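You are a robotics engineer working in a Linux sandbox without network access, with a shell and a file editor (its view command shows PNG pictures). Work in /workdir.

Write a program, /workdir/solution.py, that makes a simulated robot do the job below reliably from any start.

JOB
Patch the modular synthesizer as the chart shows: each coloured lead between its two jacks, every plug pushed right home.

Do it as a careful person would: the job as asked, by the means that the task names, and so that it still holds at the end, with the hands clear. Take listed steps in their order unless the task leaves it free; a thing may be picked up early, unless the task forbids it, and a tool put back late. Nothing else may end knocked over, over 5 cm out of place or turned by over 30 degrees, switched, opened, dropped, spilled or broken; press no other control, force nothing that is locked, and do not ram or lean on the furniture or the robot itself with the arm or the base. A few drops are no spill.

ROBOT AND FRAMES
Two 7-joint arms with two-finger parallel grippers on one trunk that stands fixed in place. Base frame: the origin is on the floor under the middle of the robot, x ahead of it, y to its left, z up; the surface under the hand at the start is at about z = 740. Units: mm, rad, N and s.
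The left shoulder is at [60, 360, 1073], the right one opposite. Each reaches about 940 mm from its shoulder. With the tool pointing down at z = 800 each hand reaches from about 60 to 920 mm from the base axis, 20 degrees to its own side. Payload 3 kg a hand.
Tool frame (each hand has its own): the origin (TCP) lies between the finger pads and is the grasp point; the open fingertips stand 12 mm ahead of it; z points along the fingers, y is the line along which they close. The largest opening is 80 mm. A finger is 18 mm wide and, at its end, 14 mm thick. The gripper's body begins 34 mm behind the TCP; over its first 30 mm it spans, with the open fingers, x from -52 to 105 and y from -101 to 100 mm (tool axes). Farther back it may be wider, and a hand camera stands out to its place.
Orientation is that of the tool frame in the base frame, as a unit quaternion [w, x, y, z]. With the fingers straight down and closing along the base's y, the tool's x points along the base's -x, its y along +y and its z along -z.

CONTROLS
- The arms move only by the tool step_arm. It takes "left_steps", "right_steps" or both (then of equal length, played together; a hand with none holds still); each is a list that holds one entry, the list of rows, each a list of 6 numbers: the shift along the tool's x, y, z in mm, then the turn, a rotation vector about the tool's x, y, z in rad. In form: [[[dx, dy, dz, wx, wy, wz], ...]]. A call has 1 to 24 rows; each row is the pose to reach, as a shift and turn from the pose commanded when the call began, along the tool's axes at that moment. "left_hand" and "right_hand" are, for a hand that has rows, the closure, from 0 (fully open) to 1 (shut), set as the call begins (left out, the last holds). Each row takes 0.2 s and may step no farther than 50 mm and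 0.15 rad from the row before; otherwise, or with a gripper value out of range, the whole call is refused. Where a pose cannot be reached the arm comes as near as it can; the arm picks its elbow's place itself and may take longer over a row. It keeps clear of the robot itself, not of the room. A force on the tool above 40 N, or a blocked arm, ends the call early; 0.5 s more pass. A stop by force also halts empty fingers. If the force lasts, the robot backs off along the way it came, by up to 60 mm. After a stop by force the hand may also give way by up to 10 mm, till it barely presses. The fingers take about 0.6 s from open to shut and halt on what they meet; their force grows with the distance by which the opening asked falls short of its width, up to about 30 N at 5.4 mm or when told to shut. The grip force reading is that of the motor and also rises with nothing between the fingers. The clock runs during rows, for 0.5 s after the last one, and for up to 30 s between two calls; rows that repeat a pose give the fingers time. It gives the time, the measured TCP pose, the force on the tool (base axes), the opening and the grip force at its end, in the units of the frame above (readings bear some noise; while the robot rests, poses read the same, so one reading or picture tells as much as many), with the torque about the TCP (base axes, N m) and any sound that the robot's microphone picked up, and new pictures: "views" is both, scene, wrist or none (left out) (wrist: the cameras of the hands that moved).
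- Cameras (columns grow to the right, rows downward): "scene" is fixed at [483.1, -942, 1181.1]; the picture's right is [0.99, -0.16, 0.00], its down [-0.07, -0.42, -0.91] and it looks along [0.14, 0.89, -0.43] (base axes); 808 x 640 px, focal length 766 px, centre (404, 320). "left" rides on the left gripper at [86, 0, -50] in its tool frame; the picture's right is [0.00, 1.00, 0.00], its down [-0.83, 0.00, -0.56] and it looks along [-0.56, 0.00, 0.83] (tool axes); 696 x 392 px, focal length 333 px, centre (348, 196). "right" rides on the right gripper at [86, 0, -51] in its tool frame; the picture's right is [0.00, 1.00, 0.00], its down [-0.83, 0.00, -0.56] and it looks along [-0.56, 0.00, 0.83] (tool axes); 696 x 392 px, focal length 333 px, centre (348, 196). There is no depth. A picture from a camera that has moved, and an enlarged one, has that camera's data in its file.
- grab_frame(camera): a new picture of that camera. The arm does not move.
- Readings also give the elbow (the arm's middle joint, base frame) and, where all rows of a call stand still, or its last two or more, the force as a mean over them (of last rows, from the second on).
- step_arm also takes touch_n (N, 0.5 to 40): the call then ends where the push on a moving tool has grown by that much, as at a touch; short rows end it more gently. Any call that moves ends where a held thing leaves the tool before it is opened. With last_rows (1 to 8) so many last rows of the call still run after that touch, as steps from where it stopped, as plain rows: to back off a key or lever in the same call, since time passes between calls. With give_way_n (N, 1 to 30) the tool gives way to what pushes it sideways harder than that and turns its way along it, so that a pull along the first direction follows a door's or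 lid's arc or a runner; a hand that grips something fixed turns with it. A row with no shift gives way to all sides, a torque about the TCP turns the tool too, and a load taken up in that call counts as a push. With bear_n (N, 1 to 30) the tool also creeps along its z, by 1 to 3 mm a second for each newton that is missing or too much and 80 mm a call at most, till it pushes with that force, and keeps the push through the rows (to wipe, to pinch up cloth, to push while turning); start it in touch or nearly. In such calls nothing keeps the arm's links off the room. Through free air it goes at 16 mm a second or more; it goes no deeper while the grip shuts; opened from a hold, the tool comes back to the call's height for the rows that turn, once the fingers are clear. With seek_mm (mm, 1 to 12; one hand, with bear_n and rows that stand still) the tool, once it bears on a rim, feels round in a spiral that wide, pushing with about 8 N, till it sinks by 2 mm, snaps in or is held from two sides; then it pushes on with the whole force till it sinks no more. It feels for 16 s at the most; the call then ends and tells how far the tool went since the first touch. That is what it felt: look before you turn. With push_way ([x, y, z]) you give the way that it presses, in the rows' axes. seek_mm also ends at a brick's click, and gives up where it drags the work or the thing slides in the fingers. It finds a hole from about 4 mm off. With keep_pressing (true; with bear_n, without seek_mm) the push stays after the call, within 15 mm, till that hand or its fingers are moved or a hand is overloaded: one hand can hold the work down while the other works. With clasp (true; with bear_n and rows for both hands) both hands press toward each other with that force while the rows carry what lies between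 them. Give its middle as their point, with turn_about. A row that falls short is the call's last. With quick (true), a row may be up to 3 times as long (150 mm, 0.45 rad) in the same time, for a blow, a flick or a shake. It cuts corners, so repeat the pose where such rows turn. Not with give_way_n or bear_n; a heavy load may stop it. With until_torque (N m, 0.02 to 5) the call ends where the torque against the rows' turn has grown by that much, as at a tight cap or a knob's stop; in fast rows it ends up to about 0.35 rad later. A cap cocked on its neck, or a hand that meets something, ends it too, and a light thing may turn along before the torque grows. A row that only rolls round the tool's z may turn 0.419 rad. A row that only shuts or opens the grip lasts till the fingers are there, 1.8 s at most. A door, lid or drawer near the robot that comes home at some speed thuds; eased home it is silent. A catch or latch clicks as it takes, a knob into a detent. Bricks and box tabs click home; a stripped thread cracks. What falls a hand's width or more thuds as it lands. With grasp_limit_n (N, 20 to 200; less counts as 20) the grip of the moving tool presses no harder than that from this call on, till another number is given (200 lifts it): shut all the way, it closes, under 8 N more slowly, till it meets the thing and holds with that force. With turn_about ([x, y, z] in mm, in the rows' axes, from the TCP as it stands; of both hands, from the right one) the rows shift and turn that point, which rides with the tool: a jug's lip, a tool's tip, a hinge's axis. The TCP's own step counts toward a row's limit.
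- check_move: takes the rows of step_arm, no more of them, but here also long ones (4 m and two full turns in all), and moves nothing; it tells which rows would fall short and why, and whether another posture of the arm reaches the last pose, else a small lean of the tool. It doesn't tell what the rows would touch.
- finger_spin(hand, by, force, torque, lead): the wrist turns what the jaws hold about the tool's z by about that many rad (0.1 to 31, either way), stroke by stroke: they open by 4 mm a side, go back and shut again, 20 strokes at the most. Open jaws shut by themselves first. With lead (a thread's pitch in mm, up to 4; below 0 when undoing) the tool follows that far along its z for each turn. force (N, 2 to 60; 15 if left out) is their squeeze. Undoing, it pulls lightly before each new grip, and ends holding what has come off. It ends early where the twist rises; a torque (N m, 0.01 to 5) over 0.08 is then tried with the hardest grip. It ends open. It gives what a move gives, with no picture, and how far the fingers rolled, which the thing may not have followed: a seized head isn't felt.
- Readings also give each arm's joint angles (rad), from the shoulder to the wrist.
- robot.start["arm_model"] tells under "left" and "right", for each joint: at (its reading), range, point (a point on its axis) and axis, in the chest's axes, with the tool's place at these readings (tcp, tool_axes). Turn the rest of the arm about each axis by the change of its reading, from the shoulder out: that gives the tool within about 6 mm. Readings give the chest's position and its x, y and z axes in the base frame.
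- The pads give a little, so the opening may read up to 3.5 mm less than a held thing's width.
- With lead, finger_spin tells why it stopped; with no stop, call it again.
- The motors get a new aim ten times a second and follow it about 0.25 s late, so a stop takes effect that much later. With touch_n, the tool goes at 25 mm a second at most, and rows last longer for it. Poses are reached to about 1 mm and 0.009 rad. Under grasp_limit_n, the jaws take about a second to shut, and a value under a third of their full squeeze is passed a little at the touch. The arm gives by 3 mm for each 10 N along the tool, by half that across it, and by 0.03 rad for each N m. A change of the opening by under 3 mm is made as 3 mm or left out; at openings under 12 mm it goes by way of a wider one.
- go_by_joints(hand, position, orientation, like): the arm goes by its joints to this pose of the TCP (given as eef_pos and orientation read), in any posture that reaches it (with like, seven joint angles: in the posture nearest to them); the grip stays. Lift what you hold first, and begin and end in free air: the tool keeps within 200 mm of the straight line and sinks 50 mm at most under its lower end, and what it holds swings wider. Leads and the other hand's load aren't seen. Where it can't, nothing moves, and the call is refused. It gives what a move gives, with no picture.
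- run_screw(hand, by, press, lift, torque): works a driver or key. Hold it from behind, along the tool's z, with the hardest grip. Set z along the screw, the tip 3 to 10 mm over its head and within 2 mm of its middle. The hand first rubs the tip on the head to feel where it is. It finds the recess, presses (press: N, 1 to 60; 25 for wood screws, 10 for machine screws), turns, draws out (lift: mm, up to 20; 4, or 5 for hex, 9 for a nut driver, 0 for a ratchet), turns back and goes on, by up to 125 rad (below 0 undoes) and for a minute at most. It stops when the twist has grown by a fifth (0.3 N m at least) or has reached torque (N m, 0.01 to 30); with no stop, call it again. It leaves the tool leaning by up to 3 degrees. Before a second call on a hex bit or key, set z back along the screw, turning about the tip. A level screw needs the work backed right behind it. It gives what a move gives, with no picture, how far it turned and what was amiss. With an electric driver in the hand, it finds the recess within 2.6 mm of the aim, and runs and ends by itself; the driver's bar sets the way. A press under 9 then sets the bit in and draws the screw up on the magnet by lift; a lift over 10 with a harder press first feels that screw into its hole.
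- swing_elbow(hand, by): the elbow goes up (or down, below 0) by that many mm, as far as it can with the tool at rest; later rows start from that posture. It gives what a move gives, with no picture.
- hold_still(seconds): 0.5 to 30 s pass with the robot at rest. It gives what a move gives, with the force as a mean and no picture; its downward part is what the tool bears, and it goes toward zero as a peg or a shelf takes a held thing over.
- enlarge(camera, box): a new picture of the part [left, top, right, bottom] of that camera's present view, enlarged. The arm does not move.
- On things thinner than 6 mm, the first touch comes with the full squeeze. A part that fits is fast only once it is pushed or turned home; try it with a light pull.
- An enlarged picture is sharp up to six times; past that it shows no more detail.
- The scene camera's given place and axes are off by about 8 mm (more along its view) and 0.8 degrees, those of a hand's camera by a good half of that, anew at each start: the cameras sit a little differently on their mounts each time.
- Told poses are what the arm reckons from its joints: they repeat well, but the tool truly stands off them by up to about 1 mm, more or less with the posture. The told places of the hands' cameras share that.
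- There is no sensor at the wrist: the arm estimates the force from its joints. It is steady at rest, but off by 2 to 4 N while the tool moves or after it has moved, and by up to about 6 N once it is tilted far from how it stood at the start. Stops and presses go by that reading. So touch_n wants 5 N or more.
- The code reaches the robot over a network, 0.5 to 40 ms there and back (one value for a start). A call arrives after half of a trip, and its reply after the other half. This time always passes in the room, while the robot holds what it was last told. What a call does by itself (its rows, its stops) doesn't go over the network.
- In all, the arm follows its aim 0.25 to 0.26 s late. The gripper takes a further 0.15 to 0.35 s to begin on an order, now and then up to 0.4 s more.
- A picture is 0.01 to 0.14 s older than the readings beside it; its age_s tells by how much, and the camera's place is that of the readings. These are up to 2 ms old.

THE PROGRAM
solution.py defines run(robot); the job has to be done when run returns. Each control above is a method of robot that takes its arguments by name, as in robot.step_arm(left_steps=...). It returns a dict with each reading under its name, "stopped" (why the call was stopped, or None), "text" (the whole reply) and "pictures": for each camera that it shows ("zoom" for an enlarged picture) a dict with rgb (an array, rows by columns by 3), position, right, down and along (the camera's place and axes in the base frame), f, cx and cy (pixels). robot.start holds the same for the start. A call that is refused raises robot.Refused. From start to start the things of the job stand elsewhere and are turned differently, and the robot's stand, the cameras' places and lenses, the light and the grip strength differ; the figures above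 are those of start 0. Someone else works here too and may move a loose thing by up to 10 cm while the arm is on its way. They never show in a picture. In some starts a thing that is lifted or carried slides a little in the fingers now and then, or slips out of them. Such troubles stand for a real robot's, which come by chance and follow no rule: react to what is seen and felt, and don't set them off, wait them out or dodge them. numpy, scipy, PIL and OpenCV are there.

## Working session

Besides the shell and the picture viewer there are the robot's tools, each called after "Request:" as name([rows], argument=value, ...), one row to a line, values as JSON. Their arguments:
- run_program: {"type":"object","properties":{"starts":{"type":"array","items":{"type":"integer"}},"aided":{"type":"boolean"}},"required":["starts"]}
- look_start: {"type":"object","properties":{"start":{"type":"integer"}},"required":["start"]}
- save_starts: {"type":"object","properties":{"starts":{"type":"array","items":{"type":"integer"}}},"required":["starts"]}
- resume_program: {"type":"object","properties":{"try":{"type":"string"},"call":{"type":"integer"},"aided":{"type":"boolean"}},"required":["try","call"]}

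Start 0 reads:
time_s: 0.0
left_eef_pos: [622.6, 220.4, 1047.1]
left_orientation: [0.0, 0.0, 1.0, 0.0]
left_wrist_force: [0.1, 0.0, 0.0]
left_ft_torque: [-0.01, 0.0, 0.0]
left_opening: 80.1
left_grasp_force: 0.0
left_joint angles: [0.141, 0.119, 0.105, 1.984, -0.014, 1.04, 0.253]
left_elbow: [175.9, 335.1, 1377.0]
right_eef_pos: [575.9, -233.5, 1035.9]
right_orientation: [0.001, 0.0, 1.0, 0.001]
right_wrist_force: [-0.1, 0.2, 0.0]
right_ft_torque: [-0.01, -0.02, 0.0]
right_opening: 80.1
right_grasp_force: 0.0
right_joint angles: [0.166, -0.012, 0.075, 2.178, 0.002, 0.974, 0.239]
right_elbow: [136.3, -340.8, 1390.0]
chest position: [0.0, -0.1, 1072.9]
chest axes: [[1.0, 0.0004, 0.0], [-0.0004, 1.0, 0.0], [0.0, 0.0, 1.0]]
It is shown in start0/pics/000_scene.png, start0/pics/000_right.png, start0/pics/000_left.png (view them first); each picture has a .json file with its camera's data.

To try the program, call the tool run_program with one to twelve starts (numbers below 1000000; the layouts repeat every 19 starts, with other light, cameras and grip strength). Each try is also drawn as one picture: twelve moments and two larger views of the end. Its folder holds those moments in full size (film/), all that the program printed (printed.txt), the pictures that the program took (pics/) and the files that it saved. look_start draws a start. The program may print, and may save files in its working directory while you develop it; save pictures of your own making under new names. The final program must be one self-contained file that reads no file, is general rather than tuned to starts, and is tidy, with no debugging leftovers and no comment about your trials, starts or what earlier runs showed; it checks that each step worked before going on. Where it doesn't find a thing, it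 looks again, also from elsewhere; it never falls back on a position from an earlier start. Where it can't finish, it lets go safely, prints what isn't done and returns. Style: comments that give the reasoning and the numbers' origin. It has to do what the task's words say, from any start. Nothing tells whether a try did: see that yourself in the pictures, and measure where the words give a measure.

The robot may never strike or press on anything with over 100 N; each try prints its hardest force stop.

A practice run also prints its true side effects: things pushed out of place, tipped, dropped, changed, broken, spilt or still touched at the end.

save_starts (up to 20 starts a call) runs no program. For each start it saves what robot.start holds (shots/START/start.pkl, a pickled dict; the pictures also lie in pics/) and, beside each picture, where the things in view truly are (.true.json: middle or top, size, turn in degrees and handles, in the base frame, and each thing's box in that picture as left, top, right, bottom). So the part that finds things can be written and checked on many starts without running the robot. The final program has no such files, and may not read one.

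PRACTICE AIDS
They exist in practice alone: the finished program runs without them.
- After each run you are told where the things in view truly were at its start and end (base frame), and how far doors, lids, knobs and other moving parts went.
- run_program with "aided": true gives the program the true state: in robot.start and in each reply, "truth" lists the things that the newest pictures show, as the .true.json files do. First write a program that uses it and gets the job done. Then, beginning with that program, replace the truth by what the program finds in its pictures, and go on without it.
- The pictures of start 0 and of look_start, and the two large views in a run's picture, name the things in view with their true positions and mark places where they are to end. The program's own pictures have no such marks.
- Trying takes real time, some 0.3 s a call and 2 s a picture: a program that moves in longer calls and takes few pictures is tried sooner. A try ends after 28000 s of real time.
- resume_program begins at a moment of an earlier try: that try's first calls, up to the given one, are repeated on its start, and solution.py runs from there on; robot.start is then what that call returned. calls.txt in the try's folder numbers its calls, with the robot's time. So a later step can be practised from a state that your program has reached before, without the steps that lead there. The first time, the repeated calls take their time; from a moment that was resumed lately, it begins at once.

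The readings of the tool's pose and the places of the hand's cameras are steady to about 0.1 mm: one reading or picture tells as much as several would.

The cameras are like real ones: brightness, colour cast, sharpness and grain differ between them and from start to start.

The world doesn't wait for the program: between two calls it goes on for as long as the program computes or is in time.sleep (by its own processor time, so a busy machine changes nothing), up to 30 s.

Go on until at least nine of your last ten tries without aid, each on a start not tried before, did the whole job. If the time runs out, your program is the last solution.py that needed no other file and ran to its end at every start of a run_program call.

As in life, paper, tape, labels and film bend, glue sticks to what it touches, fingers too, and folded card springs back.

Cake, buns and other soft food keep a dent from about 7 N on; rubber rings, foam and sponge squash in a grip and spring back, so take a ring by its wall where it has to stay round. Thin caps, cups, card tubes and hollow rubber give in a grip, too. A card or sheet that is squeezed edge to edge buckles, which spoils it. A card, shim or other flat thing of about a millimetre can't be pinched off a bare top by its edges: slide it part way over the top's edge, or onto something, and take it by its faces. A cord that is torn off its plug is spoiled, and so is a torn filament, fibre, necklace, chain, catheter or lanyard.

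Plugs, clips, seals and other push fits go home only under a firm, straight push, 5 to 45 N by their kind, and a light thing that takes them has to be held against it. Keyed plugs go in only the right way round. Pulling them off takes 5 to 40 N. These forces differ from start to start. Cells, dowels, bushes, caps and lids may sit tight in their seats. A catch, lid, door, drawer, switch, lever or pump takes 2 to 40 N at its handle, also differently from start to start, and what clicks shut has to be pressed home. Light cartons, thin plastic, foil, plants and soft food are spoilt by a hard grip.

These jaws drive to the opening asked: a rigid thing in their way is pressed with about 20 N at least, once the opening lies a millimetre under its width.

```bash
cd /workdir; ls -laR . | head -50; cat start0/pics/*.json; nproc; free -g; python3 -V
```

```text
.:
total 16
drwxr-xr-x  4 agent agent 4096 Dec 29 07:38 .
drwxr-xr-x 22 root  root  4096 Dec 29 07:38 ..
drwxr-xr-x  2 agent agent 4096 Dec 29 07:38 pics
drwxr-xr-x  3 agent agent 4096 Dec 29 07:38 start0

./pics:
total 8
drwxr-xr-x 2 agent agent 4096 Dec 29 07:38 .
drwxr-xr-x 4 agent agent 4096 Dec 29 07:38 ..

./start0:
total 12
drwxr-xr-x 3 agent agent 4096 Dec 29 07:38 .
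drwxr-xr-x 4 agent agent 4096 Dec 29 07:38 ..
drwxr-xr-x 2 agent agent 4096 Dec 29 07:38 pics

./start0/pics:
total 1276
drwxr-xr-x 2 agent agent   4096 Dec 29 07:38 .
drwxr-xr-x 3 agent agent   4096 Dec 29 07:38 ..
-rw-r--r-- 1 agent agent    195 Jan  1  1970 000_left.json
-rw-r--r-- 1 agent agent 284740 Jan  1  1970 000_left.png
-rw-r--r-- 1 agent agent    196 Jan  1  1970 000_right.json
-rw-r--r-- 1 agent agent 348678 Jan  1  1970 000_right.png
-rw-r--r-- 1 agent agent    197 Jan  1  1970 000_scene.json
-rw-r--r-- 1 agent agent 645835 Jan  1  1970 000_scene.png
{"position": [536.3, 220.2, 1097.7], "right": [-0.0005, 1.0, -0.0024], "down": [0.8272, 0.0018, 0.5619], "along": [0.5619, -0.0017, -0.8273], "f": 333.4, "cx": 348.0, "cy": 196.0, "age_s": 0.045}{"position": [489.1, -233.7, 1086.2], "right": [-0.0011, 1.0, -0.0012], "down": [0.8262, 0.0016, 0.5634], "along": [0.5634, -0.0004, -0.8262], "f": 333.4, "cx": 348.0, "cy": 196.0, "age_s": 0.041}{"position": [483.1, -942.0, 1181.1], "right": [0.9877, -0.1561, 0.0], "down": [-0.0664, -0.4199, -0.9052], "along": [0.1413, 0.8941, -0.4251], "f": 765.8, "cx": 404.0, "cy": 320.0, "age_s": 0.047}2
               total        used        free      shared  buff/cache   available
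Mem:               3           0           3           0           0           3
Swap:              0           0           0
Python 3.13.15
```

View /workdir/start0/pics/000_scene.png

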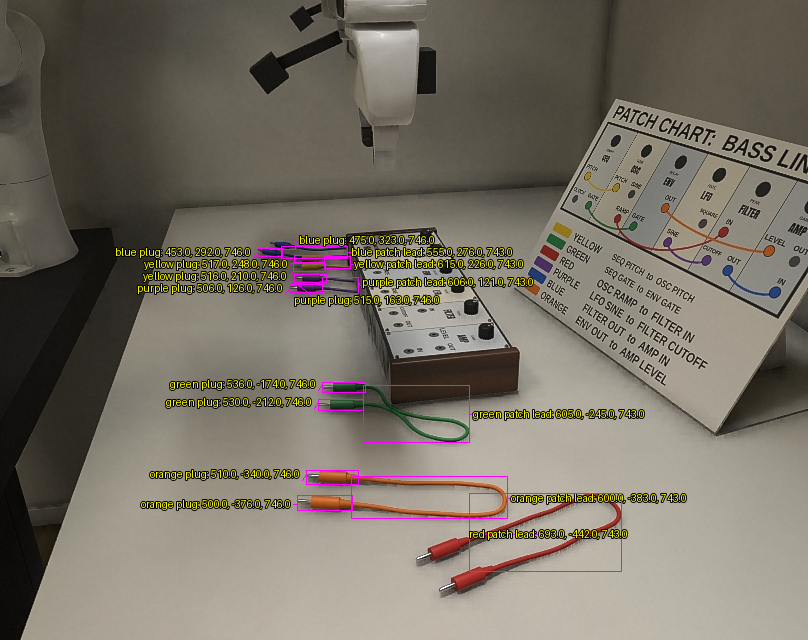

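View /workdir/start0/pics/000_right.png

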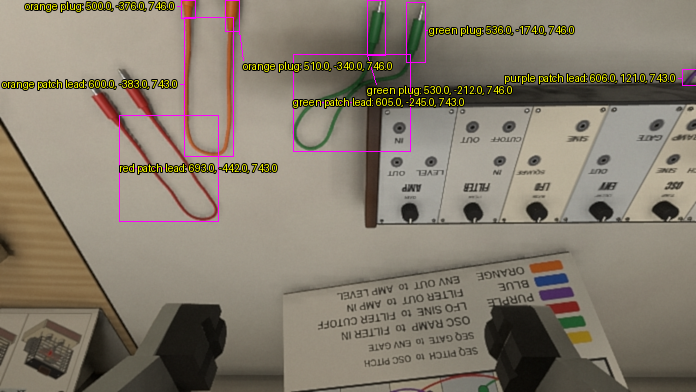

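View /workdir/start0/pics/000_left.png

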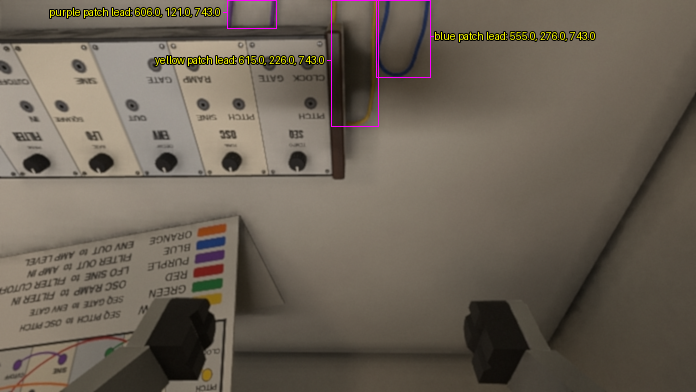

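Request:
save_starts(starts=[0,1,2,3,4,5,6,7,8,9,10,11,12,13,14,15,16,17,18])

```text
shots/0: start.pkl, pics/000_scene.true.json, pics/000_right.true.json, pics/000_left.true.json
shots/1: start.pkl, pics/000_scene.true.json, pics/000_right.true.json, pics/000_left.true.json
shots/2: start.pkl, pics/000_scene.true.json, pics/000_right.true.json, pics/000_left.true.json
shots/3: start.pkl, pics/000_scene.true.json, pics/000_right.true.json, pics/000_left.true.json
shots/4: start.pkl, pics/000_scene.true.json, pics/000_right.true.json, pics/000_left.true.json
shots/5: start.pkl, pics/000_scene.true.json, pics/000_right.true.json, pics/000_left.true.json
shots/6: start.pkl, pics/000_scene.true.json, pics/000_right.true.json, pics/000_left.true.json
shots/7: start.pkl, pics/000_scene.true.json, pics/000_right.true.json, pics/000_left.true.json
shots/8: start.pkl, pics/000_scene.true.json, pics/000_right.true.json, pics/000_left.true.json
shots/9: start.pkl, pics/000_scene.true.json, pics/000_right.true.json, pics/000_left.true.json
shots/10: start.pkl, pics/000_scene.true.json, pics/000_right.true.json, pics/000_left.true.json
shots/11: start.pkl, pics/000_scene.true.json, pics/000_right.true.json, pics/000_left.true.json
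shots/12: start.pkl, pics/000_scene.true.json, pics/000_right.true.json, pics/000_left.true.json
shots/13: start.pkl, pics/000_scene.true.json, pics/000_right.true.json, pics/000_left.true.json
shots/14: start.pkl, pics/000_scene.true.json, pics/000_right.true.json, pics/000_left.true.json
shots/15: start.pkl, pics/000_scene.true.json, pics/000_right.true.json, pics/000_left.true.json
shots/16: start.pkl, pics/000_scene.true.json, pics/000_right.true.json, pics/000_left.true.json
shots/17: start.pkl, pics/000_scene.true.json, pics/000_right.true.json, pics/000_left.true.json
shots/18: start.pkl, pics/000_scene.true.json, pics/000_right.true.json, pics/000_left.true.json
```

```bash
cd /workdir; ls shots/0 shots/0/pics; cat shots/0/pics/000_scene.true.json; python3 -c "
import pickle
d=pickle.load(open('shots/0/start.pkl','rb'))
for k,v in d.items():
    if k=='pictures':
        for c,p in v.items(): print(c,{a:(b if a!='rgb' else b.shape) for a,b in p.items()})
    else: print(k,repr(v))
"; pip list 2>/dev/null; fc-list | head -30
```

```text
shots/0:
pics
start.pkl

shots/0/pics:
000_left.json
000_left.png
000_left.true.json
000_right.json
000_right.png
000_right.true.json
000_scene.json
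000_scene.png
000_scene.true.json
{"time_s": 0.0, "things": [{"name": "blue patch lead", "centre": [555.0, 276.0, 743.0], "corners": [[472.0, 279.0, 745.0], [615.0, 254.0, 742.0], [622.0, 282.0, 742.0], [494.0, 310.0, 745.0]], "top_z": 745.0, "box": [281, 246, 347, 258]}, {"name": "blue plug", "centre": [475.0, 323.0, 746.0], "size": [11.0, 11.0, 50.0], "yaw": 56.0, "tilt": 90, "foot_top_z": [740.0, 751.0], "box": [269, 241, 295, 249]}, {"name": "blue plug", "centre": [453.0, 292.0, 746.0], "size": [11.0, 11.0, 50.0], "yaw": 56.0, "tilt": 90, "foot_top_z": [740.0, 751.0], "box": [257, 248, 282, 256]}, {"name": "yellow patch lead", "centre": [615.0, 226.0, 743.0], "corners": [[539.0, 209.0, 745.0], [674.0, 210.0, 742.0], [674.0, 242.0, 742.0], [540.0, 247.0, 745.0]], "top_z": 745.0, "box": [324, 256, 350, 268]}, {"name": "yellow plug", "centre": [517.0, 248.0, 746.0], "size": [11.0, 11.0, 50.0], "yaw": 88.0, "tilt": 90, "foot_top_z": [740.0, 751.0], "box": [294, 255, 324, 262]}, {"name": "yellow plug", "centre": [516.0, 210.0, 746.0], "size": [11.0, 11.0, 50.0], "yaw": 88.0, "tilt": 91, "foot_top_z": [739.0, 752.0], "box": [293, 263, 325, 271]}, {"name": "purple patch lead", "centre": [606.0, 121.0, 743.0], "corners": [[528.0, 120.0, 745.0], [661.0, 94.0, 742.0], [667.0, 125.0, 742.0], [537.0, 157.0, 745.0]], "top_z": 745.0, "box": [322, 277, 358, 293]}, {"name": "purple plug", "centre": [515.0, 163.0, 746.0], "size": [11.0, 11.0, 50.0], "yaw": 76.0, "tilt": 90, "foot_top_z": [740.0, 752.0], "box": [294, 274, 326, 282]}, {"name": "purple plug", "centre": [506.0, 126.0, 746.0], "size": [11.0, 11.0, 50.0], "yaw": 76.0, "tilt": 90, "foot_top_z": [740.0, 751.0], "box": [289, 284, 322, 292]}, {"name": "green patch lead", "centre": [605.0, -245.0, 743.0], "corners": [[552.0, -215.0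, 745.0], [636.0, -296.0, 742.0], [657.0, -278.0, 742.0], [559.0, -178.0, 745.0]], "top_z": 745.0, "box": [363, 385, 469, 442]}, {"name": "green plug", "centre": [536.0, -174.0, 746.0], "size": [11.0, 11.0, 50.0], "yaw": 81.0, "tilt": 90, "foot_top_z": [740.0, 751.0], "box": [322, 382, 365, 392]}, {"name": "green plug", "centre": [530.0, -212.0, 746.0], "size": [11.0, 11.0, 50.0], "yaw": 81.0, "tilt": 90, "foot_top_z": [740.0, 751.0], "box": [318, 399, 363, 410]}, {"name": "orange patch lead", "centre": [600.0, -383.0, 743.0], "corners": [[522.0, -382.0, 745.0], [655.0, -411.0, 742.0], [661.0, -380.0, 742.0], [532.0, -345.0, 745.0]], "top_z": 745.0, "box": [351, 476, 507, 518]}, {"name": "orange plug", "centre": [510.0, -340.0, 746.0], "size": [11.0, 11.0, 50.0], "yaw": 75.0, "tilt": 90, "foot_top_z": [740.0, 751.0], "box": [306, 470, 358, 484]}, {"name": "orange plug", "centre": [500.0, -376.0, 746.0], "size": [11.0, 11.0, 50.0], "yaw": 75.0, "tilt": 90, "foot_top_z": [740.0, 751.0], "box": [297, 495, 352, 510]}, {"name": "red patch lead", "centre": [693.0, -442.0, 743.0], "corners": [[615.0, -448.0, 745.0], [627.0, -484.0, 745.0], [756.0, -437.0, 742.0], [748.0, -406.0, 742.0]], "top_z": 745.0, "box": [469, 493, 621, 571]}]}stopped None
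text 'time_s: 0.0\nleft_eef_pos: [622.6, 220.4, 1047.1]\nleft_orientation: [0.0, 0.0, 1.0, 0.0]\nleft_wrist_force: [0.1, 0.0, 0.0]\nleft_ft_torque: [-0.01, 0.0, 0.0]\nleft_opening: 80.1\nleft_grasp_force: 0.0\nleft_joint angles: [0.141, 0.119, 0.105, 1.984, -0.014, 1.04, 0.253]\nleft_elbow: [175.9, 335.1, 1377.0]\nright_eef_pos: [575.9, -233.5, 1035.9]\nright_orientation: [0.001, 0.0, 1.0, 0.001]\nright_wrist_force: [-0.1, 0.2, 0.0]\nright_ft_torque: [-0.01, -0.02, 0.0]\nright_opening: 80.1\nright_grasp_force: 0.0\nright_joint angles: [0.166, -0.012, 0.075, 2.178, 0.002, 0.974, 0.239]\nright_elbow: [136.3, -340.8, 1390.0]\nchest position: [0.0, -0.1, 1072.9]\nchest axes: [[1.0, 0.0004, 0.0], [-0.0004, 1.0, 0.0], [0.0, 0.0, 1.0]]'
time_s 0.0
left_eef_pos [622.6, 220.4, 1047.1]
left_orientation [0.0, 0.0, 1.0, 0.0]
left_wrist_force [0.1, 0.0, 0.0]
left_ft_torque [-0.01, 0.0, 0.0]
left_opening 80.1
left_grasp_force 0.0
left_joint angles [0.141, 0.119, 0.105, 1.984, -0.014, 1.04, 0.253]
left_elbow [175.9, 335.1, 1377.0]
right_eef_pos [575.9, -233.5, 1035.9]
right_orientation [0.001, 0.0, 1.0, 0.001]
right_wrist_force [-0.1, 0.2, 0.0]
right_ft_torque [-0.01, -0.02, 0.0]
right_opening 80.1
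right_grasp_force 0.0
right_joint angles [0.166, -0.012, 0.075, 2.178, 0.002, 0.974, 0.239]
right_elbow [136.3, -340.8, 1390.0]
chest position [0.0, -0.1, 1072.9]
chest axes [[1.0, 0.0004, 0.0], [-0.0004, 1.0, 0.0], [0.0, 0.0, 1.0]]
scene {'position': array([ 483.1, -942. , 1181.1]), 'right': array([ 0.9877, -0.1561,  0.    ]), 'down': array([-0.0664, -0.4199, -0.9052]), 'along': array([ 0.1413,  0.8941, -0.4251]), 'f': 765.8, 'cx': 404.0, 'cy': 320.0, 'age_s': 0.047, 'rgb': (640, 808, 3)}
right {'position': array([ 489.1, -233.7, 1086.2]), 'right': array([-0.0011,  1.    , -0.0012]), 'down': array([0.8262, 0.0016, 0.5634]), 'along': array([ 5.634e-01, -4.000e-04, -8.262e-01]), 'f': 333.4, 'cx': 348.0, 'cy': 196.0, 'age_s': 0.041, 'rgb': (392, 696, 3)}
left {'position': array([ 536.3,  220.2, 1097.7]), 'right': array([-5.0e-04,  1.0e+00, -2.4e-03]), 'down': array([0.8272, 0.0018, 0.5619]), 'along': array([ 0.5619, -0.0017, -0.8273]), 'f': 333.4, 'cx': 348.0, 'cy': 196.0, 'age_s': 0.045, 'rgb': (392, 696, 3)}
arm_model {'left': {'at': [0.14207, 0.11781, 0.10507, 1.98426, -0.01361, 1.04039, 0.25307], 'range': [[-2.86234, 2.86234], [-1.72788, 1.72788], [-2.86234, 2.86234], [0.10472, 3.03687], [-2.86234, 2.86234], [-0.57596, 3.12414], [-3.64774, 2.07694]], 'point': [[60.0, 360.0, 0.0], [60.0, 360.0, 0.0], [96.8, 354.7, 313.8], [176.2, 334.6, 304.2], [537.5, 242.2, 181.0], [537.5, 242.2, 181.0], [622.7, 220.1, 74.0]], 'axis': [[0.0, 0.0, -1.0], [0.1415, 0.9899, 0.0], [-0.1164, 0.0166, -0.9931], [0.2439, 0.9697, -0.0123], [-0.8349, 0.2164, 0.506], [0.2505, 0.9681, -0.0006], [0.0004, 0.0005, 1.0]], 'slides': [False, False, False, False, False, False, False], 'tcp': [622.6, 220.1, -26.0], 'tool_axes': [[-1.0, 0.0001, 0.0004], [0.0001, 1.0, -0.0005], [-0.0004, -0.0005, -1.0]]}, 'right':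 {'at': [0.16493, -0.01222, 0.07487, 2.17869, 0.00175, 0.97354, 0.23859], 'range': [[-2.86234, 2.86234], [-1.72788, 1.72788], [-2.86234, 2.86234], [0.10472, 3.03687], [-2.86234, 2.86234], [-0.57596, 3.12414], [-3.64774, 2.07694]], 'point': [[60.0, -360.0, 0.0], [60.0, -360.0, 0.0], [56.2, -360.6, 316.0], [136.3, -341.0, 317.0], [490.1, -254.7, 169.8], [490.1, -254.7, 169.8], [575.7, -233.7, 62.9]], 'axis': [[0.0, 0.0, 1.0], [-0.1642, 0.9864, 0.0], [-0.012, -0.002, 0.9999], [-0.2376, 0.9714, -0.0009], [0.8042, 0.1961, -0.5611], [-0.2366, 0.9716, 0.0006], [0.0013, 0.0009, -1.0]], 'slides': [False, False, False, False, False, False, False], 'tcp': [575.9, -233.7, -37.1], 'tool_axes': [[-1.0, -0.0003, -0.0013], [-0.0003, 1.0, 0.0009], [0.0013, 0.0009, -1.0]]}}bash: fc-list: command not found
```

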